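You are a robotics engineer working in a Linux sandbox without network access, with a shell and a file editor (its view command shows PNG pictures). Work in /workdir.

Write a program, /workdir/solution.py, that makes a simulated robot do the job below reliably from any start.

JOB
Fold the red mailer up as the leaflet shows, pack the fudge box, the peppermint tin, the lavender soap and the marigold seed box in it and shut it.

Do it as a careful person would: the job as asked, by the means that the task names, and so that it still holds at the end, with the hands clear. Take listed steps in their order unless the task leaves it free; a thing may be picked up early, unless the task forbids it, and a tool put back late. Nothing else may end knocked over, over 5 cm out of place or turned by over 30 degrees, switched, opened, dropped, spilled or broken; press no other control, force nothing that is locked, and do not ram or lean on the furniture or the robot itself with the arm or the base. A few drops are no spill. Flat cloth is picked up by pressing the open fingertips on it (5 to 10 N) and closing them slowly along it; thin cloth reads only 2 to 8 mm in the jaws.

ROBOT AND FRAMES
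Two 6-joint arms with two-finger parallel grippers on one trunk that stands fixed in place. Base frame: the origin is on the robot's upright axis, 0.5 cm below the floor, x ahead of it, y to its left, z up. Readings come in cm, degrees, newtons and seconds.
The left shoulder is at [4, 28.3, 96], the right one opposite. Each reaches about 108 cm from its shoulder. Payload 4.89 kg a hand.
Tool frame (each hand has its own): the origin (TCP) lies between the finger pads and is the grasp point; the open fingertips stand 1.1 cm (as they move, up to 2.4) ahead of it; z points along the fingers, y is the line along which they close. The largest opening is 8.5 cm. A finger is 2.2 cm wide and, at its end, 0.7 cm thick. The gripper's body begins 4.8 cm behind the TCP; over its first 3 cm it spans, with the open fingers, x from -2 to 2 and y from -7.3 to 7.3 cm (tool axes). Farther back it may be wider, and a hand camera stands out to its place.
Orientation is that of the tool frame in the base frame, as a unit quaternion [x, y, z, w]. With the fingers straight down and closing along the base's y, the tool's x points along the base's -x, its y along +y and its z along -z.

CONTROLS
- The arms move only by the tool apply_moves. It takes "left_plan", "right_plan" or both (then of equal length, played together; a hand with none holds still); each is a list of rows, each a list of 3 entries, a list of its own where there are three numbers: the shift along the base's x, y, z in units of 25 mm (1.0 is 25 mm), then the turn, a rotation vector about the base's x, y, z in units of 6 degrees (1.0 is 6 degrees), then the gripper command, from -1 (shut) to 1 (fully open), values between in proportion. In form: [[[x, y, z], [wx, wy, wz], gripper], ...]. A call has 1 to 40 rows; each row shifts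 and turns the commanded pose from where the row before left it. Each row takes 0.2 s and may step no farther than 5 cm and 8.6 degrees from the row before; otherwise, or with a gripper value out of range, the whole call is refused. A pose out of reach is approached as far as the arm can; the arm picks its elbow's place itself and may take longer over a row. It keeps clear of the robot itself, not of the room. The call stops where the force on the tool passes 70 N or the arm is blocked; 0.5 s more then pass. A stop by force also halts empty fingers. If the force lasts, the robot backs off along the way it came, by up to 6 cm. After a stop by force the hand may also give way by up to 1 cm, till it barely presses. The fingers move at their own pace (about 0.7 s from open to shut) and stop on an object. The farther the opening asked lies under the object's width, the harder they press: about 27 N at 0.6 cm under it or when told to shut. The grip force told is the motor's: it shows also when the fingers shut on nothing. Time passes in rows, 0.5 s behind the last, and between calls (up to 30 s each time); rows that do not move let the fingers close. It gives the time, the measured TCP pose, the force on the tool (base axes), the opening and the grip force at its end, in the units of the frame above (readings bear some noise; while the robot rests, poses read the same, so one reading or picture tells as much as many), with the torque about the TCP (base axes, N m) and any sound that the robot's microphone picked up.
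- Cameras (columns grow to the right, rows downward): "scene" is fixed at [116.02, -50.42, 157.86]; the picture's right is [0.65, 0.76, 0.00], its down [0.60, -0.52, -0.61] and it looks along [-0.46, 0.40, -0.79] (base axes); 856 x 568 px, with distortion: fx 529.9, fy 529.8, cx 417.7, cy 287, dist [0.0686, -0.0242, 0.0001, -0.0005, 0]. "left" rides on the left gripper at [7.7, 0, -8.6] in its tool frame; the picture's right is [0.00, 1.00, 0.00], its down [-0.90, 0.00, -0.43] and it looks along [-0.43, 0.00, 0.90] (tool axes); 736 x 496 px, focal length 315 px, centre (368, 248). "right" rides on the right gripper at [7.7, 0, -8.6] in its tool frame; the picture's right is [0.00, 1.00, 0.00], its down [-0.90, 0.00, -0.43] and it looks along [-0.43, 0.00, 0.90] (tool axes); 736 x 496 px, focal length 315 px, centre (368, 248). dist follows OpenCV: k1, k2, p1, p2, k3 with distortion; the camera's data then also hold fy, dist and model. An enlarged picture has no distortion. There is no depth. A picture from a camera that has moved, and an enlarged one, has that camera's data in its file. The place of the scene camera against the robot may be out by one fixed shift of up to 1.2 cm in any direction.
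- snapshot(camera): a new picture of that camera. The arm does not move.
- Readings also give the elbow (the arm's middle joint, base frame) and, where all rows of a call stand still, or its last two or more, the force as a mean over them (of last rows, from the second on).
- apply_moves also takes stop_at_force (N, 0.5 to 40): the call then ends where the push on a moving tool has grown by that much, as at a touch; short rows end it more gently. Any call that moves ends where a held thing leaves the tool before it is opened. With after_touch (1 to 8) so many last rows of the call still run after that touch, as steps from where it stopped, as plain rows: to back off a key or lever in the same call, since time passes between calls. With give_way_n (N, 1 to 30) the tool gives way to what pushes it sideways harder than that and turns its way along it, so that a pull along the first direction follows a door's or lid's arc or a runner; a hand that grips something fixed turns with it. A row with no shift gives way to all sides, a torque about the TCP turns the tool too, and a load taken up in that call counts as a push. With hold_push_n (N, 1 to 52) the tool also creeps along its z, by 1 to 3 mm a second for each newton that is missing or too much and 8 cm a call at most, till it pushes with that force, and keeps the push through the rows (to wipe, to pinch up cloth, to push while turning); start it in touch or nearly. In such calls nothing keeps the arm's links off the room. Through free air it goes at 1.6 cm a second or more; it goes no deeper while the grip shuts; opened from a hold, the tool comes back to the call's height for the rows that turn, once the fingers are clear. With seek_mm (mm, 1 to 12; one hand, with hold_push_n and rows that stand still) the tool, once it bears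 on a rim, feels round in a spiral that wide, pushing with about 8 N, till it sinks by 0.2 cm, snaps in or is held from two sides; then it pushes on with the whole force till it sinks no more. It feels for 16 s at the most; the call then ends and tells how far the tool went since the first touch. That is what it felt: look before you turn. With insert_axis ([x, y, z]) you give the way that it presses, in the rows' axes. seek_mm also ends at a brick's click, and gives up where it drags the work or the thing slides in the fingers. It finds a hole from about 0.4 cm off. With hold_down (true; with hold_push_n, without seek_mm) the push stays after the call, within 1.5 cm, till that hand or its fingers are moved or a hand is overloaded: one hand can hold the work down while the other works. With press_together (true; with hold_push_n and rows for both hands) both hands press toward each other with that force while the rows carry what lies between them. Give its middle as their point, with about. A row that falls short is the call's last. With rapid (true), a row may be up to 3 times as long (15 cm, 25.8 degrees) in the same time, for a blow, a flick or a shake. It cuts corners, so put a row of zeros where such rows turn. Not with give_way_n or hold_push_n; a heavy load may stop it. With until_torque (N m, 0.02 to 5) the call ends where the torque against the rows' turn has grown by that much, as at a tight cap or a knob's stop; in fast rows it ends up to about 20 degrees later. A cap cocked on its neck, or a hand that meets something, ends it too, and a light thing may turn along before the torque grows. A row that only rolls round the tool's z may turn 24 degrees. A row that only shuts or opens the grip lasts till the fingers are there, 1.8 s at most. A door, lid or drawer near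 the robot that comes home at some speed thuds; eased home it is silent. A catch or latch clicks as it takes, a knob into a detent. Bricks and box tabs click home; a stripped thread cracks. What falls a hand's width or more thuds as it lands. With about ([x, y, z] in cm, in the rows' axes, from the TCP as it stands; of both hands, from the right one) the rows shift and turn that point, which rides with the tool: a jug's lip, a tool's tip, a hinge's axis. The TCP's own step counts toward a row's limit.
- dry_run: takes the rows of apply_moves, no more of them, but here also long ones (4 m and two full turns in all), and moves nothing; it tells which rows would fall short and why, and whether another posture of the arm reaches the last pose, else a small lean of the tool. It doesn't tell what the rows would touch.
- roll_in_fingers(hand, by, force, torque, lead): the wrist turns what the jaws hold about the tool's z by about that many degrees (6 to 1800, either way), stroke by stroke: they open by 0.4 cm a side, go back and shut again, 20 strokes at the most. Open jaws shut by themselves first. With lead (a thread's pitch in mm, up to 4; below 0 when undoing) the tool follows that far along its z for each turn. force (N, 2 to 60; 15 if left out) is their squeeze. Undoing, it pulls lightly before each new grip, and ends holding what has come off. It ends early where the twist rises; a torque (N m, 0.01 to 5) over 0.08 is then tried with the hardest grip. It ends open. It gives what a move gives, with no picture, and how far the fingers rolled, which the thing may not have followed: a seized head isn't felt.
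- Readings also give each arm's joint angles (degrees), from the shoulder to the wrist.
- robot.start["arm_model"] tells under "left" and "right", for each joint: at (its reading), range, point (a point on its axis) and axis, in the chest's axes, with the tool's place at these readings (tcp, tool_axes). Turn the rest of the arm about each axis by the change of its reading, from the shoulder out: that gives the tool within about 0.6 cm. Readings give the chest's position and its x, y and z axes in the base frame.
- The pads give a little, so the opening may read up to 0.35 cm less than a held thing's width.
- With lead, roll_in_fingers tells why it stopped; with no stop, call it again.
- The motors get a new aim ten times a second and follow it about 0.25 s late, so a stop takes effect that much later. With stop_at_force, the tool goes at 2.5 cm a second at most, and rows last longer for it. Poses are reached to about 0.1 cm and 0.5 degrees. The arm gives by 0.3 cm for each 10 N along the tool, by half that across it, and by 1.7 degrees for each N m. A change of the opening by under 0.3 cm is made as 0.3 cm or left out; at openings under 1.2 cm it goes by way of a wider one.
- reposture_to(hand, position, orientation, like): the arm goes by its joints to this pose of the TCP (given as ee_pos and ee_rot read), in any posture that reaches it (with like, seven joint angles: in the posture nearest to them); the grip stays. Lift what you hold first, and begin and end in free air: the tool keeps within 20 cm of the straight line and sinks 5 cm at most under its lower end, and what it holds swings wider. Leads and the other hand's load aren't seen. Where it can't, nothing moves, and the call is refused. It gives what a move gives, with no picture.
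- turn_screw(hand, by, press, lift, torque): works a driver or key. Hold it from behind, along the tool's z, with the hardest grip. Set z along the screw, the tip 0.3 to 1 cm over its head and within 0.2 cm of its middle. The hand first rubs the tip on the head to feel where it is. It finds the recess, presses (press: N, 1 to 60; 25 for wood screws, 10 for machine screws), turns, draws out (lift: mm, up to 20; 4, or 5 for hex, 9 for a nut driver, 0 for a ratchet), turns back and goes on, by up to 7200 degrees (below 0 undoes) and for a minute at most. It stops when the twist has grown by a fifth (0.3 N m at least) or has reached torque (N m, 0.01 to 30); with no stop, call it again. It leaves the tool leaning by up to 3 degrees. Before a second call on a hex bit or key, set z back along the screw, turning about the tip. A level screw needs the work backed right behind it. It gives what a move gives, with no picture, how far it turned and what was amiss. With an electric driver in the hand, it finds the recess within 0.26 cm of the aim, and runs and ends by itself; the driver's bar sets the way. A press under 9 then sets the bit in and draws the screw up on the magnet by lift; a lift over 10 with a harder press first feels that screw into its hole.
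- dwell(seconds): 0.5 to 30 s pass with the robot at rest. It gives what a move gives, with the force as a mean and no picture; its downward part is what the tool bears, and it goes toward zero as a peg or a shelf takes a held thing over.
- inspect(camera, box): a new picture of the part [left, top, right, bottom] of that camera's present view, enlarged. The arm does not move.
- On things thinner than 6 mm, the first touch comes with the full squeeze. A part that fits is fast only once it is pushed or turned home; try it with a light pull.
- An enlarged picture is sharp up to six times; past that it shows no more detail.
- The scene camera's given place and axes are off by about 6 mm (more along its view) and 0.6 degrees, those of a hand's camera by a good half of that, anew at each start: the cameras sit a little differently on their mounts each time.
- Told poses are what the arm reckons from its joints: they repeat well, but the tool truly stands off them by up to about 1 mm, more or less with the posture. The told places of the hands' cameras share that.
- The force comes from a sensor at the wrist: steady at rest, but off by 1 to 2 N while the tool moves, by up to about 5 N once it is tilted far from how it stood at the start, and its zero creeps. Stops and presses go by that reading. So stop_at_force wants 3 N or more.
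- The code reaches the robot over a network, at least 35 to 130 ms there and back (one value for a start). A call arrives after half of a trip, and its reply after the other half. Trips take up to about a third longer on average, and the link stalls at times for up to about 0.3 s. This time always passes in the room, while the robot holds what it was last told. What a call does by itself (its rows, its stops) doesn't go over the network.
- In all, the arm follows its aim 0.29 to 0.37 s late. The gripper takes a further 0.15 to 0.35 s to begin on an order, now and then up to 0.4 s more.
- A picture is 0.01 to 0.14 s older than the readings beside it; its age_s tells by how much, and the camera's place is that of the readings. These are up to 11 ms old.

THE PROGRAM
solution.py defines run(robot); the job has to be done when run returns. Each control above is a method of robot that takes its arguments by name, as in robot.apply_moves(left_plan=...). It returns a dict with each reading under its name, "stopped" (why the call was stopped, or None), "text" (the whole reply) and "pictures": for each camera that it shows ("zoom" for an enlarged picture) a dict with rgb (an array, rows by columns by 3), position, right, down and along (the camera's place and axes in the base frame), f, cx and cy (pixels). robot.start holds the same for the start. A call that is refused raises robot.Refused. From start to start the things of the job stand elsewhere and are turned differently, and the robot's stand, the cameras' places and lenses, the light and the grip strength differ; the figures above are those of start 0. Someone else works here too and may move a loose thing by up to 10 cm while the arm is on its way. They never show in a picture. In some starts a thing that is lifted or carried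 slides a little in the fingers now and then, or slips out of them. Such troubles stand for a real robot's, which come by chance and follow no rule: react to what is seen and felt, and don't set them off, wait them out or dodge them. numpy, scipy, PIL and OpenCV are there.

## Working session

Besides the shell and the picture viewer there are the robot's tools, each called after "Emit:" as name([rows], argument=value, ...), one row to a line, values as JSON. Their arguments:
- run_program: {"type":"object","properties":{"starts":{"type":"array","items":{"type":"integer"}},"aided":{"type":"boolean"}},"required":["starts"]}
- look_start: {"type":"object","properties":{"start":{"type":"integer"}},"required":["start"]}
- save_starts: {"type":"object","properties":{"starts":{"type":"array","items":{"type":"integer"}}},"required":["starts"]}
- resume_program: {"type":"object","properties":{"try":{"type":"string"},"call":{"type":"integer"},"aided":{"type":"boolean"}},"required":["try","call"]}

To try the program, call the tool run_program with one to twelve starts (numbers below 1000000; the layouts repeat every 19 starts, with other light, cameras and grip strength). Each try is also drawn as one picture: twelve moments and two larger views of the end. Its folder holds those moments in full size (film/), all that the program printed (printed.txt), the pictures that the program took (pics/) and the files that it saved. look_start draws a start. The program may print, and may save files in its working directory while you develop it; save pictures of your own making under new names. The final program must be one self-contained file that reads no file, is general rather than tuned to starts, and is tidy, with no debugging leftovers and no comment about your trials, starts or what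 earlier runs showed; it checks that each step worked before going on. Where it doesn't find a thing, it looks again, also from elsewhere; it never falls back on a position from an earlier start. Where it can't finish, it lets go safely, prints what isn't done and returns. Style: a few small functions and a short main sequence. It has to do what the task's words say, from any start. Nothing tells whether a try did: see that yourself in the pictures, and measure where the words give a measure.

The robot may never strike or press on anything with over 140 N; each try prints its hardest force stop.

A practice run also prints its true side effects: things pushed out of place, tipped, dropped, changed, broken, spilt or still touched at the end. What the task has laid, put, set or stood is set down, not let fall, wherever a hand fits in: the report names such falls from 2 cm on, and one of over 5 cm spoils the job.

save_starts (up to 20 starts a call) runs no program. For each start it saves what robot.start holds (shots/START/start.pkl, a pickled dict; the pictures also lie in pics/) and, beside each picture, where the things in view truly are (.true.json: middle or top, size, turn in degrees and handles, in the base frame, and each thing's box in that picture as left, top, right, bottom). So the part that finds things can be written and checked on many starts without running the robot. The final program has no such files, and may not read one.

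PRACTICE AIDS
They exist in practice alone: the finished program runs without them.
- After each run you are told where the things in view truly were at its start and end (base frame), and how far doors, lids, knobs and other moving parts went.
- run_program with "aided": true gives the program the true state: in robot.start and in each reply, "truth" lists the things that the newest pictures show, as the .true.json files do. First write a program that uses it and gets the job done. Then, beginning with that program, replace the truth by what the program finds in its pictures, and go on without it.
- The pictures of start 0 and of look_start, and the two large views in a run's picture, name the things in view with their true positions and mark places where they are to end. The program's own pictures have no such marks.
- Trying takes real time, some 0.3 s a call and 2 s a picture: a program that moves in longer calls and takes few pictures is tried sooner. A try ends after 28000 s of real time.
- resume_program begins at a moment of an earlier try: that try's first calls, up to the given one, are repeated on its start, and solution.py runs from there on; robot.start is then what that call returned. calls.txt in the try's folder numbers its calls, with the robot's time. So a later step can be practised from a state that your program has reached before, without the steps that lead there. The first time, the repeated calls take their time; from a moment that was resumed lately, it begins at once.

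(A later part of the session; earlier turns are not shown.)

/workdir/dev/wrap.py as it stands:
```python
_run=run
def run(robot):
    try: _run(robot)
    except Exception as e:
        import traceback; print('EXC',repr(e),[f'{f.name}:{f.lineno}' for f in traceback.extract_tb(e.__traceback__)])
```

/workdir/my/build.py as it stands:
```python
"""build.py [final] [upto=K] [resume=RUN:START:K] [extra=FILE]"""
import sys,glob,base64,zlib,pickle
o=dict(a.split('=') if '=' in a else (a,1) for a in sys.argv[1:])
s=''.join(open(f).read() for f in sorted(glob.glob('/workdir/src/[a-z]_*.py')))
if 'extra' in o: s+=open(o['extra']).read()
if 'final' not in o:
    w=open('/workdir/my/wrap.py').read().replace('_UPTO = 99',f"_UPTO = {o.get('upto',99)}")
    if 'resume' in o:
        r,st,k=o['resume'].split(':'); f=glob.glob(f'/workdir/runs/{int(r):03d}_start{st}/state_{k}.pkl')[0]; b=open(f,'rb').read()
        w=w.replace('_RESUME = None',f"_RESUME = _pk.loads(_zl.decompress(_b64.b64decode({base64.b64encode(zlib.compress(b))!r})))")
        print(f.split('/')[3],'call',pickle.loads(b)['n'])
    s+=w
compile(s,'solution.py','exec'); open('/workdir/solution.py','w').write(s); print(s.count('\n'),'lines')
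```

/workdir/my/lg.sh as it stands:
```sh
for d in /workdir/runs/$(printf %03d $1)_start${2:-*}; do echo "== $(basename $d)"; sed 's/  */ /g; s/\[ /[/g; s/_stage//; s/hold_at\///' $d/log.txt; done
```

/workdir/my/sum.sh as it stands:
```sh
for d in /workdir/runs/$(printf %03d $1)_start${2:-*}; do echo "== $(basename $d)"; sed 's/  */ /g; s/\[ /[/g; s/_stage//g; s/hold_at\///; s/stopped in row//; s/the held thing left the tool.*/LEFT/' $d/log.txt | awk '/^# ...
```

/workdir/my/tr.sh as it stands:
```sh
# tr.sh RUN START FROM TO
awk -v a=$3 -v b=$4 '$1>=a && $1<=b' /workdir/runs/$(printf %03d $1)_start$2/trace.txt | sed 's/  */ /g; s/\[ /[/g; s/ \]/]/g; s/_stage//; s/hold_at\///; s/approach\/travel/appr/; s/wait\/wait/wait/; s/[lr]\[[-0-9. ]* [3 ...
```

```bash
cd /workdir; sh my/lg.sh 80; sh my/tr.sh 80 131 740 794 | grep -E 'lid/(close|lift)' | cut -c1-200
```

```text
== 080_start131
#16 shutting the lid call 738 t=1383
 place 13 [57.5 -2. ] -42
 loc 743 p6 lid/press 0.2 n299 e[-1 0 0] -1 bw=91 fw=91 liw=86 llw=96 low=90 lwt=94 l=53 rlw=93 row=90 rwt=92 tf=35
 loc 750 p9 lid/lift_lid 0.1 n173 e[-1 0 0] -1 riw=88
 loc 761 p12 measure 0.2 n412 e[0 0 0] -0 l=-5
 meas 761 p12 lid:0 tuck:15 | 
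 place 13 [57.5 -2. ] -42
 loc 766 p15 lid/press 0.1 n391 e[0 -1 0] -0 lfe=90
 loc 773 p18 lid/close_lid 0.1 n266 e[-1 -1 0] -1 
 MOVED 776 shut/lid/close_lid/see lavender soap [0.2 0.4 0. ]
 MOVED 776 shut/lid/close_lid/see marigold seed box [0.2 0.4 0. ]
 loc 794 p21 measure 0.3 n457 e[0 1 0] -0 l=92 tf=88
 meas 794 p21 tuck:90 lid:90 | 
END 794 t=1497 bw=91 fw=89 lfe=90 liw=85 llw=96 low=90 lwt=94 l=92 riw=88 rlw=93 row=90 rwt=92 tf=88
751 lid/lift_lid l[-11.4 -2. 7.3] F[0 -1 24] w1.6 g9 r[-3.4 10. 15.5] F[-1 -2 -1] w0.0 g45 e[-1 0 0] -1 bw=88 l=-37
753 lid/lift_lid l[-11.4 -2. 7.3] F[0 0 24] w1.6 g9 r[-3.5 -8.1 22.9] F[-1 0 -2] w0.0 g45 e[-1 0 0] -1 l=-5
774 lid/close_lid l[-11.5 -2. 7.2] F[1 -1 25] w1.56 g10 r[-3.5 6.7 20.4] F[0 1 0] w5.43 e[-1 -1 0] -1 bw=90 l=4 tf=38
775 lid/close_lid l[-11.5 -2. 7.2] F[1 -1 26] w1.56 g9 r[-3.6 -2.7 14.1] F[1 -1 2] w5.17 e[-1 -1 0] -1 l=53 tf=51
776 lid/close_lid l[-11.5 -1.8 7.3] F[0 3 25] w1.56 g9 r[-3.6 -3. 13.3] F[0 -6 3] w3.19 g3 e[-1 2 0] 0 bw=87 l=60 tf=104
777 lid/close_lid l[-11.5 -1.8 7.3] F[0 3 25] w1.56 g10 r[-3.6 -4.6 10.6] F[0 -3 1] w3.59 g1 e[-1 2 0] 0 bw=89 l=74 tf=101
778 lid/close_lid l[-11.5 -1.9 7.3] F[0 2 25] w1.56 g9 r[-3.5 -4.6 10.4] F[0 1 1] w3.91 g1 e[-2 2 0] 0 
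779 lid/close_lid l[-11.5 -1.9 7.3] F[0 2 26] w1.56 g10 r[-3.6 -5. 9.8] F[-1 0 0] w4.71 e[-2 1 0] 0 bw=91
780 lid/close_lid l[-11.5 -1.9 7.3] F[0 2 26] w1.56 g10 r[-3.6 -5.4 9.3] F[-1 0 -1] w5.6 e[-2 1 0] 0 l=76
781 lid/close_lid l[-11.5 -1.9 7.3] F[0 2 26] w1.56 g9 r[-3.6 -5.8 8.7] F[-1 1 0] w6.52 g1 e[-2 1 0] 0 
782 lid/close_lid l[-11.5 -1.9 7.3] F[0 1 26] w1.56 g9 r[-3.6 -6. 7.7] F[-1 1 1] w6.52 e[-2 1 0] 0 l=85 tf=94
783 lid/close_lid l[-11.5 -1.9 7.3] F[0 2 25] w1.56 g10 r[-3.6 -6.1 6.8] F[-1 -1 3] w6.52 g1 e[-2 1 0] 0 l=92 tf=88
785 lid/close_lid l[-11.5 -1.9 7.3] F[0 2 26] w1.56 g10 r[-3.6 -6. 8.1] F[0 1 -1] w6.52 e[-2 1 0] 0 
786 lid/close_lid l[-11.5 -1.9 7.3] F[0 2 25] w1.56 g10 r[-3.5 -6. 17.1] F[0 0 0] w6.52 e[-2 1 0] 0 
```

View /workdir/runs/080_start131/film.png

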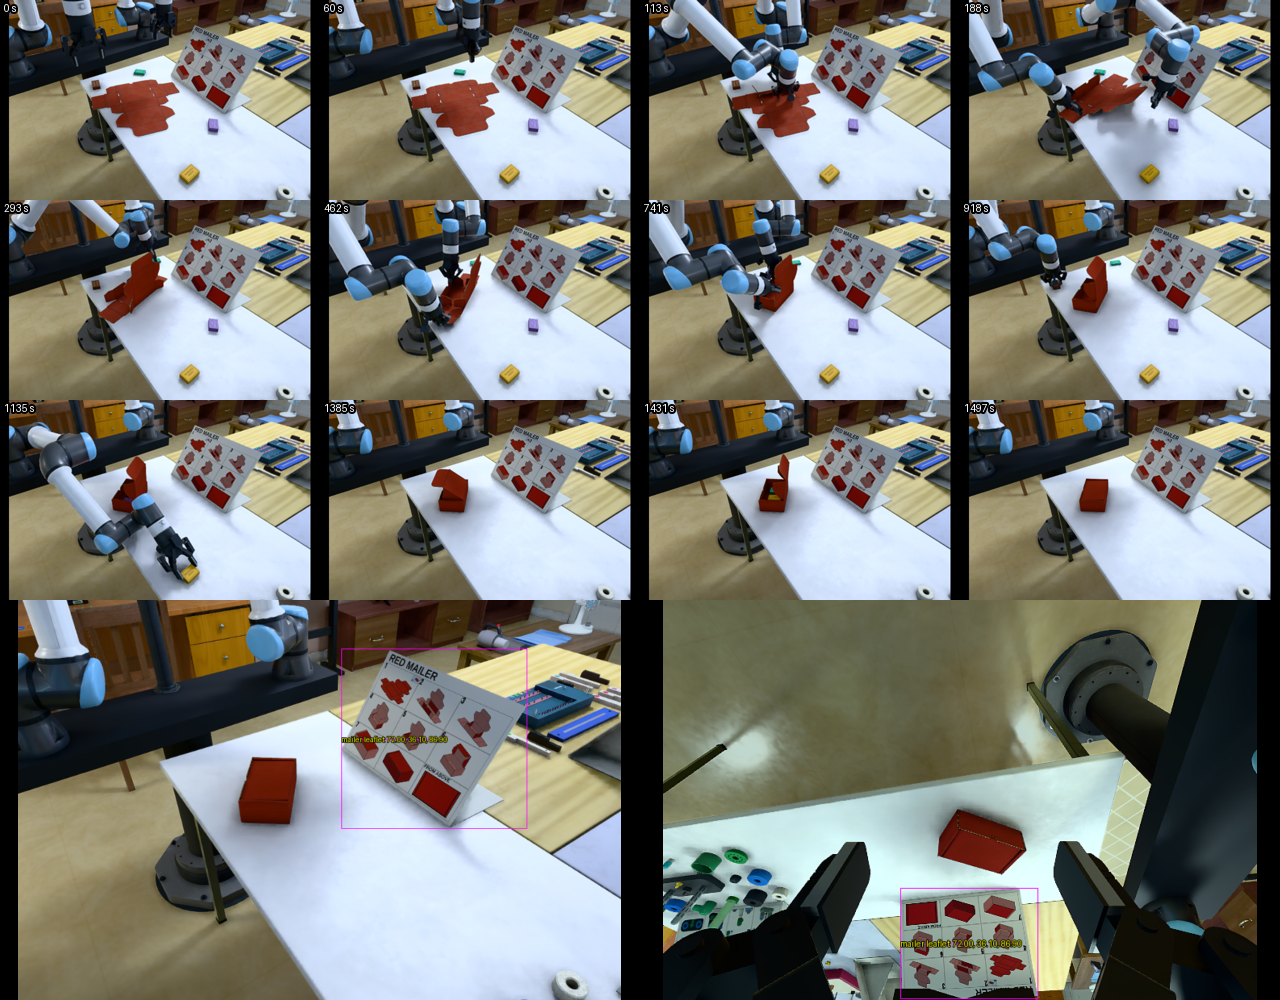

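```bash
cd /workdir; grep -n "def lift_lid\|def on_lid\|def top_press" src/*.py; python3 my/build.py
```

```text
src/g_poses.py:28:def top_press(s, x=9.0, y=-2.0):
src/g_poses.py:116:def on_lid(angle, radius, lift=0.0, x=-3.5):
src/g_poses.py:275:def lift_lid(hand):
1974 lines
```

Emit:
run_program(starts=[136,137,138,139,140,141,142,143,144,145,150,135], aided=true)

```text
start 136: the program ran to its end; ended at 1359 s after 735 calls; force stops 0; side effects: none; picture: runs/081_start136/film.png
truly, at the start (base frame, cm): red mailer middle [69.7, -4.1, 73.7], turned -1.0 degrees; fudge box middle [33.9, -8.0, 74.6], turned -54.0 degrees; red mailer inside top [69.7, -3.7, 73.9], turned -1.0 degrees; peppermint tin middle [49.2, 14.8, 74.5], turned -118.0 degrees; lavender soap middle [89.2, -14.9, 74.6], turned -79.0 degrees; marigold seed box middle [101.6, 2.8, 74.4], turned -19.0 degrees; mailer leaflet middle [79.2, 35.0, 86.9], turned -4.0 degrees; red mailer tuck flap middle [70.1, 21.6, 73.7], turned to -0.0 degrees (shut 90.0, open 0.0); red mailer front wall middle [69.5, -12.8, 73.7], turned to 0.0 degrees (shut 90.0, open 0.0); red mailer left front ear middle [58.0, -12.5, 73.7], turned to -0.0 degrees (shut 90.0, open 0.0); red mailer left lid wing middle [59.5, 13.6, 73.7], turned to 0.0 degrees (shut 90.0, open 0.0); red mailer lid middle [70.0, 13.4, 73.7], turned to -0.0 degrees (shut 90.0, open 0.0); red mailer right front ear middle [81.0, -13.0, 73.7], turned to -0.0 degrees (shut 90.0, open 0.0); red mailer right lid wing middle [80.5, 13.2, 73.7], turned to 0.0 degrees (shut 90.0, open 0.0); red mailer left back ear middle [58.3, 4.8, 73.7], turned to 0.0 degrees (shut 90.0, open 0.0); red mailer back wall middle [69.8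, 4.7, 73.7], turned to -0.0 degrees (shut 90.0, open 0.0)
truly, at the end (base frame, cm): mailer leaflet middle [79.2, 35.0, 86.9], turned -4.0 degrees
truly, parts that move: red mailer tuck flap turns from 90 (shut) to 0 (open) degrees: -0 at the start, -0 to 113.8 on the way, 88.2 at the end; red mailer front wall turns from 90 (shut) to 0 (open) degrees: 0 at the start, 0 to 155.6 on the way, 89.3 at the end; red mailer left front ear turns from 90 (shut) to 0 (open) degrees: -0 at the start, -60.4 to 158.6 on the way, 90 at the end; red mailer left lid wing turns from 90 (shut) to 0 (open) degrees: 0 at the start, 0 to 162.2 on the way, 92.7 at the end; red mailer lid turns from 90 (shut) to 0 (open) degrees: -0 at the start, -3.5 to 91.4 on the way, 91.3 at the end; red mailer right front ear turns from 90 (shut) to 0 (open) degrees: -0 at the start, -60.4 to 162.3 on the way, 89.5 at the end; red mailer right lid wing turns from 90 (shut) to 0 (open) degrees: 0 at the start, 0 to 162.1 on the way, 92.8 at the end; red mailer left back ear turns from 90 (shut) to 0 (open) degrees: 0 at the start, -53.9 to 146.8 on the way, 89.5 at the end

start 137: the program ran to its end; ended at 1339 s after 717 calls; force stops 0; side effects: none; picture: runs/081_start137/film.png
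truly, at the start (base frame, cm): red mailer middle [66.6, -9.6, 74.7], turned -13.0 degrees; fudge box middle [34.7, -2.3, 75.6], turned 23.0 degrees; red mailer inside top [66.7, -9.2, 74.9], turned -13.0 degrees; peppermint tin middle [50.5, 12.4, 75.4], turned -73.0 degrees; lavender soap middle [94.9, 3.5, 75.6], turned -106.0 degrees; marigold seed box middle [96.2, -8.4, 75.5], turned -112.0 degrees; mailer leaflet middle [74.1, 35.8, 87.8], turned -6.0 degrees; red mailer tuck flap middle [72.3, 15.5, 74.7], turned to -0.0 degrees (shut 90.0, open 0.0); red mailer front wall middle [64.7, -18.1, 74.7], turned to 0.0 degrees (shut 90.0, open 0.0); red mailer left lid wing middle [60.2, 9.8, 74.7], turned to 0.0 degrees (shut 90.0, open 0.0); red mailer right front ear middle [75.9, -20.6, 74.7], turned to -0.0 degrees (shut 90.0, open 0.0); red mailer lid middle [70.5, 7.5, 74.7], turned to -0.0 degrees (shut 90.0, open 0.0); red mailer left front ear middle [53.5, -15.5, 74.7], turned to -0.0 degrees (shut 90.0, open 0.0); red mailer right lid wing middle [80.8, 5.2, 74.7], turned to 0.0 degrees (shut 90.0, open 0.0); red mailer right outer wall middle [78.8, -12.3, 74.7], turned to -0.0 degrees (shut 90.0, open 0.0); red mailer left back ear middle [57.3, 1.4, 74.7], turned to 0.0 degrees (shut 90.0, open 0.0)
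truly, at the end (base frame, cm): mailer leaflet middle [74.1, 35.8, 87.8], turned -6.0 degrees
truly, parts that move: red mailer tuck flap turns from 90 (shut) to 0 (open) degrees: -0 at the start, -0 to 112.9 on the way, 88.1 at the end; red mailer front wall turns from 90 (shut) to 0 (open) degrees: 0 at the start, 0 to 155.8 on the way, 89.4 at the end; red mailer left lid wing turns from 90 (shut) to 0 (open) degrees: 0 at the start, 0 to 163.2 on the way, 93.5 at the end; red mailer right front ear turns from 90 (shut) to 0 (open) degrees: -0 at the start, -61.2 to 160.4 on the way, 89.5 at the end; red mailer lid turns from 90 (shut) to 0 (open) degrees: -0 at the start, -11.3 to 91.5 on the way, 91.4 at the end; red mailer left front ear turns from 90 (shut) to 0 (open) degrees: -0 at the start, -61.2 to 160 on the way, 89.5 at the end; red mailer right lid wing turns from 90 (shut) to 0 (open) degrees: 0 at the start, 0 to 163.4 on the way, 93.7 at the end; red mailer right outer wall turns from 90 (shut) to 0 (open) degrees: -0 at the start, -0.3 to 90.4 on the way, 89.6 at the end

start 138: the program ran to its end; ended at 1425 s after 795 calls; force stops 0; side effects: none; picture: runs/081_start138/film.png
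truly, at the start (base frame, cm): red mailer middle [73.9, -4.4, 74.7], turned 18.0 degrees; fudge box middle [42.8, 13.9, 75.6], turned -149.0 degrees; red mailer inside top [73.8, -4.0, 74.8], turned 18.0 degrees; peppermint tin middle [44.3, 0.2, 75.5], turned 156.0 degrees; lavender soap middle [102.8, -14.0, 75.5], turned 33.0 degrees; marigold seed box middle [101.2, -5.8, 75.5], turned -26.0 degrees; mailer leaflet middle [68.5, 36.1, 87.8], turned -1.0 degrees; red mailer left front ear middle [65.7, -16.2, 74.7], turned to -0.0 degrees (shut 90.0, open 0.0); red mailer left inner wall middle [55.5, -10.4, 74.7], turned to 0.0 degrees (shut 90.0, open 0.0); red mailer left wall top middle [58.7, -9.4, 74.7], turned to 0.0 degrees (shut 90.0, open 0.0); red mailer left outer wall middle [62.0, -8.3, 74.7], turned to -0.0 degrees (shut 90.0, open 0.0); red mailer tuck flap middle [65.9, 20.1, 74.7], turned to -0.0 degrees (shut 90.0, open 0.0); red mailer front wall middle [76.6, -12.7, 74.7], turned to 0.0 degrees (shut 90.0, open 0.0); red mailer lid middle [68.5, 12.2, 74.7], turned to -0.0 degrees (shut 90.0, open 0.0); red mailer left back ear middle [60.3, 0.3, 74.7], turned to 0.0 degrees (shut 90.0, open 0.0); red mailer left lid wing middle [58.4, 9.0, 74.7], turned to 0.0 degrees (shut 90.0, open 0.0)
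truly, at the end (base frame, cm): mailer leaflet middle [68.5, 36.1, 87.8], turned -1.0 degrees
truly, parts that move: red mailer left front ear turns from 90 (shut) to 0 (open) degrees: -0 at the start, -57.7 to 158.7 on the way, 89.5 at the end; red mailer left inner wall turns from 90 (shut) to 0 (open) degrees: 0 at the start, 0 to 110.2 on the way, 87 at the end; red mailer left wall top turns from 90 (shut) to 0 (open) degrees: 0 at the start, 0 to 98.2 on the way, 92.3 at the end; red mailer left outer wall turns from 90 (shut) to 0 (open) degrees: -0 at the start, -0 to 90.4 on the way, 89.6 at the end; red mailer tuck flap turns from 90 (shut) to 0 (open) degrees: -0 at the start, -0 to 115.3 on the way, 88.1 at the end; red mailer front wall turns from 90 (shut) to 0 (open) degrees: 0 at the start, 0 to 154.8 on the way, 89.4 at the end; red mailer lid turns from 90 (shut) to 0 (open) degrees: -0 at the start, -6.4 to 91.5 on the way, 91.5 at the end; red mailer left back ear turns from 90 (shut) to 0 (open) degrees: 0 at the start, -59.6 to 145.5 on the way, 89.5 at the end

start 139: the program ran to its end; ended at 1367 s after 770 calls; force stops 0; side effects: none; picture: runs/081_start139/film.png
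truly, at the start (base frame, cm): red mailer middle [70.0, -5.0, 75.1], turned -19.0 degrees; fudge box middle [45.5, 1.7, 75.9], turned 76.0 degrees; red mailer inside top [70.1, -4.7, 75.2], turned -19.0 degrees; peppermint tin middle [39.9, -15.2, 75.8], turned -154.0 degrees; lavender soap middle [97.3, -1.6, 76.0], turned -21.0 degrees; marigold seed box middle [94.3, 13.2, 75.9], turned 13.0 degrees; mailer leaflet middle [72.7, 34.2, 88.2], turned 4.0 degrees; red mailer left lid wing middle [65.6, 14.9, 75.1], turned to 0.0 degrees (shut 90.0, open 0.0); red mailer left back ear middle [61.9, 6.8, 75.1], turned to 0.0 degrees (shut 90.0, open 0.0); red mailer front wall middle [67.2, -13.4, 75.1], turned to 0.0 degrees (shut 90.0, open 0.0); red mailer left front ear middle [56.3, -9.6, 75.1], turned to -0.0 degrees (shut 90.0, open 0.0); red mailer tuck flap middle [78.2, 19.3, 75.1], turned to -0.0 degrees (shut 90.0, open 0.0); red mailer lid middle [75.6, 11.5, 75.1], turned to -0.0 degrees (shut 90.0, open 0.0); red mailer back wall middle [72.8, 3.3, 75.1], turned to -0.0 degrees (shut 90.0, open 0.0); red mailer right front ear middle [78.1, -16.9, 75.1], turned to -0.0 degrees (shut 90.0, open 0.0); red mailer left wall top middle [54.8, 0.1, 75.1], turned to 0.0 degrees (shut 90.0, open 0.0)
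truly, at the end (base frame, cm): mailer leaflet middle [72.7, 34.2, 88.2], turned 4.0 degrees; note d piano key middle [53.5, 64.7, 75.7], turned -84.0 degrees
truly, parts that move: red mailer left lid wing turns from 90 (shut) to 0 (open) degrees: 0 at the start, 0 to 161 on the way, 92.1 at the end; red mailer left back ear turns from 90 (shut) to 0 (open) degrees: 0 at the start, -58.3 to 146.4 on the way, 89.5 at the end; red mailer front wall turns from 90 (shut) to 0 (open) degrees: 0 at the start, 0 to 154.6 on the way, 89.3 at the end; red mailer left front ear turns from 90 (shut) to 0 (open) degrees: -0 at the start, -57.1 to 159 on the way, 89.5 at the end; red mailer tuck flap turns from 90 (shut) to 0 (open) degrees: -0 at the start, -0 to 115.3 on the way, 88.2 at the end; red mailer lid turns from 90 (shut) to 0 (open) degrees: -0 at the start, -6 to 91.4 on the way, 91.4 at the end; red mailer back wall turns from 90 (shut) to 0 (open) degrees: -0 at the start, -0 to 155.9 on the way, 91 at the end; red mailer right front ear turns from 90 (shut) to 0 (open) degrees: -0 at the start, -57.1 to 160.1 on the way, 89.5 at the end

start 140: the program ran to its end; ended at 1304 s after 708 calls; force stops 0; side effects: none; picture: runs/081_start140/film.png
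truly, at the start (base frame, cm): red mailer middle [63.4, -5.1, 75.0], turned -36.0 degrees; fudge box middle [33.6, -14.4, 75.8], turned -28.0 degrees; red mailer inside top [63.6, -4.8, 75.2], turned -36.0 degrees; peppermint tin middle [39.4, -3.8, 75.7], turned 94.0 degrees; lavender soap middle [104.2, -13.9, 75.9], turned 93.0 degrees; marigold seed box middle [96.8, 5.4, 75.8], turned 174.0 degrees; red mailer left back ear middle [59.2, 8.6, 75.0], turned to 0.0 degrees (shut 90.0, open 0.0); red mailer left inner wall middle [47.7, 6.3, 75.0], turned to 0.0 degrees (shut 90.0, open 0.0); red mailer left wall top middle [50.5, 4.2, 75.0], turned to 0.0 degrees (shut 90.0, open 0.0); red mailer left lid wing middle [65.1, 15.2, 75.0], turned to 0.0 degrees (shut 90.0, open 0.0); red mailer left outer wall middle [53.3, 2.2, 75.0], turned to -0.0 degrees (shut 90.0, open 0.0); red mailer back wall middle [68.6, 2.0, 75.0], turned to -0.0 degrees (shut 90.0, open 0.0); red mailer lid middle [73.6, 9.0, 75.0], turned to -0.0 degrees (shut 90.0, open 0.0); red mailer left front ear middle [49.0, -5.4, 75.0], turned to -0.0 degrees (shut 90.0, open 0.0); mailer leaflet middle [75.9, 33.2, 88.2], turned 0.0 degrees; red mailer tuck flap middle [78.5, 15.7, 75.0], turned to -0.0 degrees (shut 90.0, open 0.0)
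truly, at the end (base frame, cm): mailer leaflet middle [75.9, 33.2, 88.2], turned 0.0 degrees
truly, parts that move: red mailer left back ear turns from 90 (shut) to 0 (open) degrees: 0 at the start, -55.6 to 146.2 on the way, 89.5 at the end; red mailer left inner wall turns from 90 (shut) to 0 (open) degrees: 0 at the start, 0 to 109.4 on the way, 87.1 at the end; red mailer left wall top turns from 90 (shut) to 0 (open) degrees: 0 at the start, 0 to 98.1 on the way, 92.2 at the end; red mailer left lid wing turns from 90 (shut) to 0 (open) degrees: 0 at the start, 0 to 164.1 on the way, 95.2 at the end; red mailer left outer wall turns from 90 (shut) to 0 (open) degrees: -0 at the start, -0 to 90.4 on the way, 89.6 at the end; red mailer back wall turns from 90 (shut) to 0 (open) degrees: -0 at the start, -0 to 155.3 on the way, 91 at the end; red mailer lid turns from 90 (shut) to 0 (open) degrees: -0 at the start, -9.1 to 91.4 on the way, 91.4 at the end; red mailer left front ear turns from 90 (shut) to 0 (open) degrees: -0 at the start, -61.1 to 158.8 on the way, 89.5 at the end

start 141: the program ran to its end; ended at 1285 s after 657 calls; force stops 0; side effects: none; picture: runs/081_start141/film.png
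truly, at the start (base frame, cm): red mailer middle [68.8, -9.1, 75.1], turned 20.0 degrees; fudge box middle [26.8, -10.3, 76.0], turned 65.0 degrees; red mailer inside top [68.6, -8.7, 75.3], turned 20.0 degrees; peppermint tin middle [35.1, 2.4, 75.9], turned -82.0 degrees; lavender soap middle [97.8, -12.0, 76.0], turned 101.0 degrees; marigold seed box middle [90.7, -20.8, 75.8], turned 28.0 degrees; mailer leaflet middle [64.0, 32.9, 88.2], turned -1.0 degrees; red mailer left front ear middle [61.1, -21.2, 75.1], turned to -0.0 degrees (shut 90.0, open 0.0); red mailer left inner wall middle [50.6, -15.9, 75.1], turned to 0.0 degrees (shut 90.0, open 0.0); red mailer left wall top middle [53.8, -14.7, 75.1], turned to 0.0 degrees (shut 90.0, open 0.0); red mailer left outer wall middle [57.1, -13.5, 75.1], turned to -0.0 degrees (shut 90.0, open 0.0); red mailer tuck flap middle [59.8, 15.0, 75.1], turned to -0.0 degrees (shut 90.0, open 0.0); red mailer lid middle [62.7, 7.3, 75.1], turned to -0.0 degrees (shut 90.0, open 0.0); red mailer front wall middle [71.9, -17.3, 75.1], turned to 0.0 degrees (shut 90.0, open 0.0); red mailer right lid wing middle [72.5, 11.0, 75.1], turned to 0.0 degrees (shut 90.0, open 0.0); red mailer left lid wing middle [52.8, 3.6, 75.1], turned to 0.0 degrees (shut 90.0, open 0.0)
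truly, at the end (base frame, cm): mailer leaflet middle [64.0, 32.9, 88.2], turned -1.0 degrees; brass thumb nut middle [70.1, 56.5, 75.7], turned 178.0 degrees
truly, parts that move: red mailer left front ear turns from 90 (shut) to 0 (open) degrees: -0 at the start, -58.3 to 160.5 on the way, 89.5 at the end; red mailer left inner wall turns from 90 (shut) to 0 (open) degrees: 0 at the start, 0 to 98.8 on the way, 85.7 at the end; red mailer left wall top turns from 90 (shut) to 0 (open) degrees: 0 at the start, 0 to 99 on the way, 93.7 at the end; red mailer left outer wall turns from 90 (shut) to 0 (open) degrees: -0 at the start, -0 to 90.4 on the way, 89.6 at the end; red mailer tuck flap turns from 90 (shut) to 0 (open) degrees: -0 at the start, -0 to 114.3 on the way, 88.1 at the end; red mailer lid turns from 90 (shut) to 0 (open) degrees: -0 at the start, -11.8 to 91.5 on the way, 91.4 at the end; red mailer front wall turns from 90 (shut) to 0 (open) degrees: 0 at the start, 0 to 155 on the way, 89.4 at the end; red mailer right lid wing turns from 90 (shut) to 0 (open) degrees: 0 at the start, 0 to 162.1 on the way, 93 at the end

start 142: the program ran to its end; ended at 1407 s after 743 calls; force stops 0; side effects: none; picture: runs/081_start142/film.png
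truly, at the start (base frame, cm): red mailer middle [70.5, -40.2, 74.7], turned -123.0 degrees; fudge box middle [79.7, 3.7, 75.6], turned 54.0 degrees; red mailer inside top [70.8, -40.4, 74.8], turned -123.0 degrees; peppermint tin middle [75.8, -5.4, 75.5], turned -6.0 degrees; lavender soap middle [73.3, -66.4, 75.5], turned -54.0 degrees; marigold seed box middle [71.6, -81.5, 75.4], turned -171.0 degrees; red mailer left front ear middle [69.5, -25.9, 74.7], turned to -0.0 degrees (shut 90.0, open 0.0); red mailer right inner wall middle [59.8, -56.4, 74.7], turned to 0.0 degrees (shut 90.0, open 0.0); red mailer right wall top middle [61.7, -53.6, 74.7], turned to 0.0 degrees (shut 90.0, open 0.0); red mailer right front ear middle [56.9, -45.1, 74.7], turned to -0.0 degrees (shut 90.0, open 0.0); red mailer right outer wall middle [63.6, -50.7, 74.7], turned to -0.0 degrees (shut 90.0, open 0.0); red mailer front wall middle [63.1, -35.4, 74.7], turned to 0.0 degrees (shut 90.0, open 0.0); red mailer right back ear middle [71.4, -54.6, 74.7], turned to 0.0 degrees (shut 90.0, open 0.0); red mailer left inner wall middle [81.1, -24.0, 74.7], turned to 0.0 degrees (shut 90.0, open 0.0); red mailer left wall top middle [79.2, -26.9, 74.7], turned to 0.0 degrees (shut 90.0, open 0.0); red mailer left outer wall middle [77.3, -29.8, 74.7], turned to -0.0 degrees (shut 90.0, open 0.0)
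truly, at the end (base frame, cm): red mailer right wall top middle [67.1, -34.8, 81.0], turned to 90.9 degrees (shut 90.0, open 0.0); red mailer right lid wing middle [67.5, -34.0, 78.4], turned to 91.8 degrees (shut 90.0, open 0.0); red mailer right outer wall middle [67.0, -35.1, 77.8], turned to 89.6 degrees (shut 90.0, open 0.0); red mailer right inner wall middle [67.2, -34.4, 77.9], turned to 88.4 degrees (shut 90.0, open 0.0); red mailer lid middle [70.3, -26.4, 80.7], turned to 91.5 degrees (shut 90.0, open 0.0); red mailer front wall middle [64.9, -24.3, 77.8], turned to 89.4 degrees (shut 90.0, open 0.0)
truly, parts that move: red mailer left front ear turns from 90 (shut) to 0 (open) degrees: -0 at the start, -55 to 160.4 on the way, 89.5 at the end; red mailer right inner wall turns from 90 (shut) to 0 (open) degrees: 0 at the start, 0 to 109.4 on the way, 88.4 at the end; red mailer right wall top turns from 90 (shut) to 0 (open) degrees: 0 at the start, -0.4 to 94.3 on the way, 90.9 at the end; red mailer right front ear turns from 90 (shut) to 0 (open) degrees: -0 at the start, -55 to 160.5 on the way, 89.5 at the end; red mailer right outer wall turns from 90 (shut) to 0 (open) degrees: -0 at the start, -0.4 to 90.4 on the way, 89.6 at the end; red mailer front wall turns from 90 (shut) to 0 (open) degrees: 0 at the start, 0 to 154 on the way, 89.4 at the end; red mailer right back ear turns from 90 (shut) to 0 (open) degrees: 0 at the start, -49.3 to 143.6 on the way, 89.5 at the end; red mailer left inner wall turns from 90 (shut) to 0 (open) degrees: 0 at the start, -0.6 to 109.1 on the way, 88.3 at the end

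start 143: the program ran to its end; ended at 1532 s after 842 calls; force stops 0; side effects: none; picture: runs/081_start143/film.png
truly, at the start (base frame, cm): red mailer middle [72.3, 3.9, 74.3], turned 18.0 degrees; fudge box middle [39.7, -0.9, 75.2], turned -174.0 degrees; red mailer inside top [72.1, 4.3, 74.5], turned 18.0 degrees; peppermint tin middle [48.1, -7.7, 75.1], turned 82.0 degrees; lavender soap middle [89.6, -4.7, 75.2], turned -150.0 degrees; marigold seed box middle [101.8, 13.1, 75.1], turned 48.0 degrees; mailer leaflet middle [65.7, 44.1, 87.5], turned 2.0 degrees; red mailer tuck flap middle [64.2, 28.3, 74.3], turned to -0.0 degrees (shut 90.0, open 0.0); red mailer lid middle [66.8, 20.4, 74.3], turned to -0.0 degrees (shut 90.0, open 0.0); red mailer left lid wing middle [56.8, 17.2, 74.3], turned to 0.0 degrees (shut 90.0, open 0.0); red mailer right lid wing middle [76.8, 23.8, 74.3], turned to 0.0 degrees (shut 90.0, open 0.0); red mailer left front ear middle [64.1, -8.0, 74.3], turned to -0.0 degrees (shut 90.0, open 0.0); red mailer back wall middle [69.5, 12.3, 74.3], turned to -0.0 degrees (shut 90.0, open 0.0); red mailer left back ear middle [58.6, 8.5, 74.3], turned to 0.0 degrees (shut 90.0, open 0.0); red mailer right back ear middle [80.5, 15.7, 74.3], turned to 0.0 degrees (shut 90.0, open 0.0); red mailer left inner wall middle [53.8, -2.2, 74.3], turned to 0.0 degrees (shut 90.0, open 0.0)
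truly, at the end (base frame, cm): mailer leaflet middle [65.7, 44.1, 87.5], turned 2.0 degrees
truly, parts that move: red mailer tuck flap turns from 90 (shut) to 0 (open) degrees: -0 at the start, -0 to 114.3 on the way, 88.2 at the end; red mailer lid turns from 90 (shut) to 0 (open) degrees: -0 at the start, -8.9 to 91.4 on the way, 91.4 at the end; red mailer left lid wing turns from 90 (shut) to 0 (open) degrees: 0 at the start, 0 to 160.2 on the way, 91.6 at the end; red mailer right lid wing turns from 90 (shut) to 0 (open) degrees: 0 at the start, 0 to 161.4 on the way, 92.3 at the end; red mailer left front ear turns from 90 (shut) to 0 (open) degrees: -0 at the start, -56.5 to 158.1 on the way, 89.5 at the end; red mailer back wall turns from 90 (shut) to 0 (open) degrees: -0 at the start, -0 to 157.9 on the way, 91 at the end; red mailer left back ear turns from 90 (shut) to 0 (open) degrees: 0 at the start, -64.2 to 150.4 on the way, 89.5 at the end; red mailer right back ear turns from 90 (shut) to 0 (open) degrees: 0 at the start, -64.2 to 147.4 on the way, 89.5 at the end

start 144: the program ran to its end; ended at 1439 s after 791 calls; force stops 0; side effects: none; picture: runs/081_start144/film.png
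truly, at the start (base frame, cm): red mailer middle [71.0, -7.5, 74.3], turned -12.0 degrees; fudge box middle [30.1, -8.2, 75.1], turned 38.0 degrees; red mailer inside top [71.1, -7.1, 74.4], turned -12.0 degrees; peppermint tin middle [43.5, -15.7, 75.0], turned 93.0 degrees; lavender soap middle [105.2, -6.6, 75.2], turned 12.0 degrees; marigold seed box middle [92.7, 10.8, 75.1], turned 132.0 degrees; mailer leaflet middle [67.2, 34.8, 87.4], turned 1.0 degrees; red mailer left lid wing middle [64.4, 11.8, 74.3], turned to 0.0 degrees (shut 90.0, open 0.0); red mailer left back ear middle [61.6, 3.3, 74.3], turned to 0.0 degrees (shut 90.0, open 0.0); red mailer left inner wall middle [52.0, -3.5, 74.3], turned to 0.0 degrees (shut 90.0, open 0.0); red mailer left wall top middle [55.3, -4.2, 74.3], turned to 0.0 degrees (shut 90.0, open 0.0); red mailer tuck flap middle [76.4, 17.6, 74.3], turned to -0.0 degrees (shut 90.0, open 0.0); red mailer lid middle [74.6, 9.5, 74.3], turned to -0.0 degrees (shut 90.0, open 0.0); red mailer left outer wall middle [58.8, -4.9, 74.3], turned to -0.0 degrees (shut 90.0, open 0.0); red mailer back wall middle [72.8, 1.1, 74.3], turned to -0.0 degrees (shut 90.0, open 0.0); red mailer front wall middle [69.1, -16.1, 74.3], turned to 0.0 degrees (shut 90.0, open 0.0)
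truly, at the end (base frame, cm): mailer leaflet middle [67.2, 34.8, 87.4], turned 1.0 degrees
truly, parts that move: red mailer left lid wing turns from 90 (shut) to 0 (open) degrees: 0 at the start, 0 to 161.2 on the way, 92.5 at the end; red mailer left back ear turns from 90 (shut) to 0 (open) degrees: 0 at the start, -69.5 to 149.4 on the way, 89.5 at the end; red mailer left inner wall turns from 90 (shut) to 0 (open) degrees: 0 at the start, 0 to 110 on the way, 88 at the end; red mailer left wall top turns from 90 (shut) to 0 (open) degrees: 0 at the start, 0 to 98.3 on the way, 91.3 at the end; red mailer tuck flap turns from 90 (shut) to 0 (open) degrees: -0 at the start, -0 to 111.7 on the way, 88.1 at the end; red mailer lid turns from 90 (shut) to 0 (open) degrees: -0 at the start, -12.4 to 91.5 on the way, 91.5 at the end; red mailer left outer wall turns from 90 (shut) to 0 (open) degrees: -0 at the start, -0 to 90.4 on the way, 89.6 at the end; red mailer back wall turns from 90 (shut) to 0 (open) degrees: -0 at the start, -0 to 159.5 on the way, 90.9 at the end

start 145: the program ran to its end; ended at 1858 s after 1021 calls; force stops 0; side effects: none; picture: runs/081_start145/film.png
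truly, at the start (base frame, cm): red mailer middle [64.2, -28.5, 74.2], turned 15.0 degrees; fudge box middle [44.6, -4.8, 75.0], turned -112.0 degrees; red mailer inside top [64.0, -28.1, 74.4], turned 15.0 degrees; peppermint tin middle [32.0, -23.0, 75.0], turned -24.0 degrees; lavender soap middle [94.2, -35.1, 75.1], turned 33.0 degrees; marigold seed box middle [103.3, -9.2, 74.9], turned -49.0 degrees; mailer leaflet middle [67.0, 15.2, 87.3], turned -5.0 degrees; red mailer tuck flap middle [57.5, -3.6, 74.2], turned to -0.0 degrees (shut 90.0, open 0.0); red mailer left inner wall middle [45.4, -33.5, 74.2], turned to 0.0 degrees (shut 90.0, open 0.0); red mailer lid middle [59.6, -11.6, 74.2], turned to -0.0 degrees (shut 90.0, open 0.0); red mailer left wall top middle [48.7, -32.6, 74.2], turned to 0.0 degrees (shut 90.0, open 0.0); red mailer left front ear middle [55.3, -39.8, 74.2], turned to -0.0 degrees (shut 90.0, open 0.0); red mailer left outer wall middle [52.1, -31.7, 74.2], turned to -0.0 degrees (shut 90.0, open 0.0); red mailer left lid wing middle [49.5, -14.3, 74.2], turned to 0.0 degrees (shut 90.0, open 0.0); red mailer right lid wing middle [69.8, -8.9, 74.2], turned to 0.0 degrees (shut 90.0, open 0.0); red mailer back wall middle [61.9, -20.0, 74.2], turned to -0.0 degrees (shut 90.0, open 0.0)
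truly, at the end (base frame, cm): note d piano key middle [61.7, 47.1, 74.9], turned -96.0 degrees; black piano key middle [63.6, 41.4, 75.4], turned -96.0 degrees; note a piano key middle [62.2, 52.4, 74.9], turned -96.0 degrees; red mailer right wall top middle [60.5, -19.6, 80.5], turned to 92.1 degrees (shut 90.0, open 0.0); black piano key middle [65.2, 57.6, 75.4], turned -96.0 degrees; red mailer front wall middle [49.8, -19.3, 77.3], turned to 89.3 degrees (shut 90.0, open 0.0); red mailer tuck flap middle [50.0, -19.1, 77.2], turned to 88.2 degrees (shut 90.0, open 0.0); red mailer right lid wing middle [59.7, -19.0, 78.0], turned to 93.4 degrees (shut 90.0, open 0.0); red mailer right outer wall middle [60.7, -19.8, 77.4], turned to 89.6 degrees (shut 90.0, open 0.0); red mailer lid middle [53.0, -14.6, 80.3], turned to 91.4 degrees (shut 90.0, open 0.0); red mailer right inner wall middle [60.1, -19.4, 77.4], turned to 87.3 degrees (shut 90.0, open 0.0)
truly, parts that move: red mailer tuck flap turns from 90 (shut) to 0 (open) degrees: -0 at the start, -0 to 116.6 on the way, 88.2 at the end; red mailer left inner wall turns from 90 (shut) to 0 (open) degrees: 0 at the start, 0 to 106.6 on the way, 87.1 at the end; red mailer lid turns from 90 (shut) to 0 (open) degrees: -0 at the start, -7.4 to 91.4 on the way, 91.4 at the end; red mailer left wall top turns from 90 (shut) to 0 (open) degrees: 0 at the start, 0 to 98.4 on the way, 92.3 at the end; red mailer left front ear turns from 90 (shut) to 0 (open) degrees: -0 at the start, -60.2 to 158.9 on the way, 89.5 at the end; red mailer left outer wall turns from 90 (shut) to 0 (open) degrees: -0 at the start, -0 to 90.4 on the way, 89.6 at the end; red mailer left lid wing turns from 90 (shut) to 0 (open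) degrees: 0 at the start, 0 to 161.3 on the way, 93.9 at the end; red mailer right lid wing turns from 90 (shut) to 0 (open) degrees: 0 at the start, 0 to 163.1 on the way, 93.4 at the end

start 150: the program ran to its end; ended at 1493 s after 851 calls; force stops 0; side effects: none; picture: runs/081_start150/film.png
truly, at the start (base frame, cm): red mailer middle [54.5, 0.7, 73.8], turned -109.0 degrees; fudge box middle [34.1, -12.2, 74.6], turned 161.0 degrees; red mailer inside top [54.8, 0.6, 74.0], turned -109.0 degrees; peppermint tin middle [37.5, 14.6, 74.5], turned 40.0 degrees; lavender soap middle [94.4, 14.3, 74.7], turned -48.0 degrees; marigold seed box middle [105.2, -10.5, 74.5], turned 95.0 degrees; mailer leaflet middle [72.0, 36.1, 86.9], turned -4.0 degrees; red mailer left inner wall middle [60.8, 19.0, 73.8], turned to 0.0 degrees (shut 90.0, open 0.0); red mailer right lid wing middle [67.5, -15.0, 73.8], turned to 0.0 degrees (shut 90.0, open 0.0); red mailer left wall top middle [59.7, 15.8, 73.8], turned to 0.0 degrees (shut 90.0, open 0.0); red mailer right back ear middle [58.9, -13.0, 73.8], turned to 0.0 degrees (shut 90.0, open 0.0); red mailer right inner wall middle [48.1, -17.7, 73.8], turned to -0.0 degrees (shut 90.0, open 0.0); red mailer left outer wall middle [58.6, 12.5, 73.8], turned to -0.0 degrees (shut 90.0, open 0.0); red mailer right wall top middle [49.2, -14.4, 73.8], turned to -0.0 degrees (shut 90.0, open 0.0); red mailer left front ear middle [50.0, 14.4, 73.8], turned to -0.0 degrees (shut 90.0, open 0.0); red mailer left back ear middle [66.4, 8.7, 73.8], turned to 0.0 degrees (shut 90.0, open 0.0)
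truly, at the end (base frame, cm): mailer leaflet middle [72.0, 36.1, 86.9], turned -4.0 degrees
truly, parts that move: red mailer left inner wall turns from 90 (shut) to 0 (open) degrees: 0 at the start, 0 to 110.3 on the way, 87.7 at the end; red mailer right lid wing turns from 90 (shut) to 0 (open) degrees: 0 at the start, 0 to 165.6 on the way, 94.7 at the end; red mailer left wall top turns from 90 (shut) to 0 (open) degrees: 0 at the start, 0 to 98.2 on the way, 91.6 at the end; red mailer right back ear turns from 90 (shut) to 0 (open) degrees: 0 at the start, -55.4 to 146.9 on the way, 89.5 at the end; red mailer right inner wall turns from 90 (shut) to 0 (open) degrees: -0 at the start, -0 to 109.9 on the way, 86.8 at the end; red mailer left outer wall turns from 90 (shut) to 0 (open) degrees: -0 at the start, -0 to 90.4 on the way, 89.6 at the end; red mailer right wall top turns from 90 (shut) to 0 (open) degrees: -0 at the start, -0.5 to 98.2 on the way, 92.5 at the end; red mailer left front ear turns from 90 (shut) to 0 (open) degrees: -0 at the start, -59.5 to 159.2 on the way, 89.5 at the end

start 135: the program ran to its end; ended at 1449 s after 786 calls; force stops 0; side effects: none; picture: runs/081_start135/film.png
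truly, at the start (base frame, cm): red mailer middle [69.4, -14.2, 74.6], turned -43.0 degrees; fudge box middle [42.9, 11.1, 75.5], turned 129.0 degrees; red mailer inside top [69.7, -13.9, 74.8], turned -43.0 degrees; peppermint tin middle [68.3, 14.9, 75.3], turned -149.0 degrees; lavender soap middle [91.8, -31.8, 75.4], turned -92.0 degrees; marigold seed box middle [103.8, -39.2, 75.4], turned 35.0 degrees; red mailer left inner wall middle [55.2, -1.0, 74.6], turned to 0.0 degrees (shut 90.0, open 0.0); red mailer left wall top middle [57.7, -3.3, 74.6], turned to 0.0 degrees (shut 90.0, open 0.0); red mailer left back ear middle [66.9, 0.0, 74.6], turned to 0.0 degrees (shut 90.0, open 0.0); red mailer front wall middle [63.4, -20.6, 74.6], turned to 0.0 degrees (shut 90.0, open 0.0); red mailer left lid wing middle [73.7, 5.7, 74.6], turned to 0.0 degrees (shut 90.0, open 0.0); red mailer left outer wall middle [60.3, -5.7, 74.6], turned to -0.0 degrees (shut 90.0, open 0.0); red mailer left front ear middle [55.1, -12.7, 74.6], turned to -0.0 degrees (shut 90.0, open 0.0); red mailer right front ear middle [71.9, -28.4, 74.6], turned to -0.0 degrees (shut 90.0, open 0.0); red mailer right outer wall middle [78.5, -22.8, 74.6], turned to -0.0 degrees (shut 90.0, open 0.0); red mailer back wall middle [75.4, -7.8, 74.6], turned to -0.0 degrees (shut 90.0, open 0.0)
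truly, at the end (base frame, cm): 
truly, parts that move: red mailer left inner wall turns from 90 (shut) to 0 (open) degrees: 0 at the start, 0 to 106.9 on the way, 86.5 at the end; red mailer left wall top turns from 90 (shut) to 0 (open) degrees: 0 at the start, 0 to 98.2 on the way, 92.9 at the end; red mailer left back ear turns from 90 (shut) to 0 (open) degrees: 0 at the start, -63.8 to 144.9 on the way, 89.5 at the end; red mailer front wall turns from 90 (shut) to 0 (open) degrees: 0 at the start, 0 to 155 on the way, 89.4 at the end; red mailer left lid wing turns from 90 (shut) to 0 (open) degrees: 0 at the start, 0 to 160 on the way, 92 at the end; red mailer left outer wall turns from 90 (shut) to 0 (open) degrees: -0 at the start, -0 to 90.3 on the way, 89.6 at the end; red mailer left front ear turns from 90 (shut) to 0 (open) degrees: -0 at the start, -58.3 to 159.6 on the way, 89.5 at the end; red mailer right front ear turns from 90 (shut) to 0 (open) degrees: -0 at the start, -58.3 to 160.4 on the way, 89.5 at the end
```

```bash
cd /workdir; sh my/sum.sh 81 | grep -vE 'LEFT|MOVED [0-9]* shut' | sed 's/ bw=.*l=/ l=/; s/ rbe.*tf=/ tf=/' | cut -c1-170
```

```text
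== 081_start135
#16 END 786 t=1448 l=92 tf=88
== 081_start136
#2  MOVED 87 back/clear_zone/move_aside/pick_up/travel/see peppermint tin [-1. 7. 0.]
#16 END 735 t=1359 l=91 tf=88
== 081_start137
#16 END 717 t=1338 l=91 tf=88
== 081_start138
#16 END 795 t=1425 l=92 tf=88
== 081_start139
#16 END 770 t=1367 l=91 tf=88
== 081_start140
#16 END 708 t=1304 l=91 tf=88
== 081_start141
#16 END 657 t=1284 l=91 tf=88
== 081_start142
#16 END 743 t=1407 l=92 tf=88
== 081_start143
#16 END 842 t=1532 l=91 tf=88
== 081_start144
#16 END 791 t=1438 l=92 tf=88
== 081_start145
#14  799 pack/travel heard: thud
#16 END 1021 t=1858 l=91 tf=88
== 081_start150
#16 END 851 t=1492 l=91 tf=88
```

```bash
cd /workdir; sh my/lg.sh 81 145 | grep -A45 '#14' | cut -c1-150 | head -60; sh my/tr.sh 81 145 785 803 | cut -c1-160;  sh my/tr.sh 78 127 538 550 | cut -c1-160
```

```text
#14 packing the lavender soap call 789 t=1469
 sight p116 laven True [94.3 -34.9] 34 e[-2. -1.] -1 ds[-0.3 -0.1 -0.2] tilt0
 STOP 799 pack/travel stopped in row 10 (right hand): the held thing left the tool
 799 pack/travel heard: thud
 loc 803 p119 pack 0.2 n58 e[-1 -1 0] -0 
 sight p122 laven True [83. -32.9] 37 e[-1. -4.] 0 ds[-0. -0.2 -0.2] tilt0
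 sight p123 laven True [83.3 -33.2] 38 e[-1. 0.] -1 ds[-0.3 -0.1 -0.2] tilt0
 loc 833 p126 pack 0.1 n225 e[0 -1 0] 0 
 inside True [3. 0.3 1.4] 0
#15 packing the marigold seed box call 845 t=1562
 sight p128 marig True [103.4 -9.1] 130 e[0. 2.] 1 ds[-0. -0.3 0. ] tilt0
 sight p129 marig True [86.1 -13.1] 20 e[-1. 0.] 0 ds[-0.3 0.1 0.1] tilt0
 loc 976 p132 pack 0.1 n223 e[1 -1 0] 0 
 inside True [3.2 0.5 3.3] 0
#16 shutting the lid call 988 t=1793
 place 14 [53. -14.5] -34
 loc 993 p136 lid/press 0.2 n380 e[1 -1 0] -0 
 loc 1000 p139 lid/close_lid 0.1 n264 e[1 0 0] -0 
 loc 1021 p142 measure 0.4 n360 e[2 -2 0] 1 l=91 tf=88
 meas 1021 p142 tuck:90 lid:90 | 
END 1021 t=1858 bw=91 fw=89 lbe=90 lfe=90 liw=87 llw=94 low=90 lwt=92 l=91 rbe=90 rfe=90 riw=87 rlw=93 row=90 rwt=92 tf=88
785 lies_inside/travel r[-0. -1.1 14.1] F[1 1 0] w8.51 e[1 -1 0] -0 
786 travel/wait r[-0. -1.1 14.1] F[1 1 1] w8.51 e[1 -1 0] -0 
788 rest/travel e[1 -1 0] -0 
789 travel/wait e[1 -1 0] -0 
790 pick_up/travel r[44.3 3.4 12.6] F[1 1 0] w8.51 e[1 -1 0] -0 
791 travel/wait r[44.3 3.3 12.6] F[1 2 1] w8.51 e[1 -1 0] -0 
793 pick_up/travel r[45.4 5.3 7.] F[1 1 0] w8.51 e[1 -1 0] -0 
794 travel/wait r[45.4 5.3 7.] F[1 1 1] w8.51 e[1 -1 0] -0 
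795 pack/pick_up r[45.5 5.4 2.9] F[1 1 1] w7.03 e[1 -1 0] -0 
796 pick_up/squeeze_firmly r[45.5 5.4 2.9] F[1 1 1] w4.49 g27 e[1 -1 0] -0 
797 squeeze_firmly/wait r[45.5 5.4 2.9] F[1 1 0] w4.49 g27 e[1 -1 0] -0 
798 pack/pick_up r[45.5 5.4 4.4] F[1 1 0] w4.49 g27 e[1 -1 0] -0 
799 pack/travel r[29.1 -2.2 11.6] F[1 1 0] w3.99 e[1 -1 0] -0 
800 travel/wait r[29.1 -2.2 11.6] F[1 1 0] w3.99 e[1 -1 0] -0 
538 travel/wait e[1 -1 0] -0 
539 pick_up/travel r[32.5 19.9 12.6] F[0 0 0] w8.52 e[1 -1 0] -0 
540 travel/wait r[32.5 19.9 12.6] F[0 0 0] w8.52 e[1 -1 0] -0 
542 pick_up/travel r[33.5 22.1 7.] F[0 0 0] w8.52 e[1 -1 0] -0 
543 travel/wait r[33.5 22.1 7.] F[0 0 -1] w8.52 e[1 -1 0] -0 
544 pack/pick_up r[33.5 22.1 2.9] F[0 0 0] w6.72 e[1 -1 0] -0 
545 pick_up/squeeze_firmly r[33.5 22.1 2.9] F[-1 -1 2] w4.2 g22 e[1 -1 0] -0 
546 squeeze_firmly/wait r[33.5 22.1 2.9] F[0 0 0] w4.2 g22 e[1 -1 0] -0 
547 pack/pick_up r[33.5 22.1 4.4] F[0 0 -2] w4.2 g22 e[1 -1 0] -0 
548 pack/travel r[18.1 6.1 19.4] F[0 0 -1] w3.76 e[1 -1 0] -0 
549 travel/wait r[18.1 6.1 19.4] F[0 0 -1] w3.76 e[1 -1 0] -0 
```

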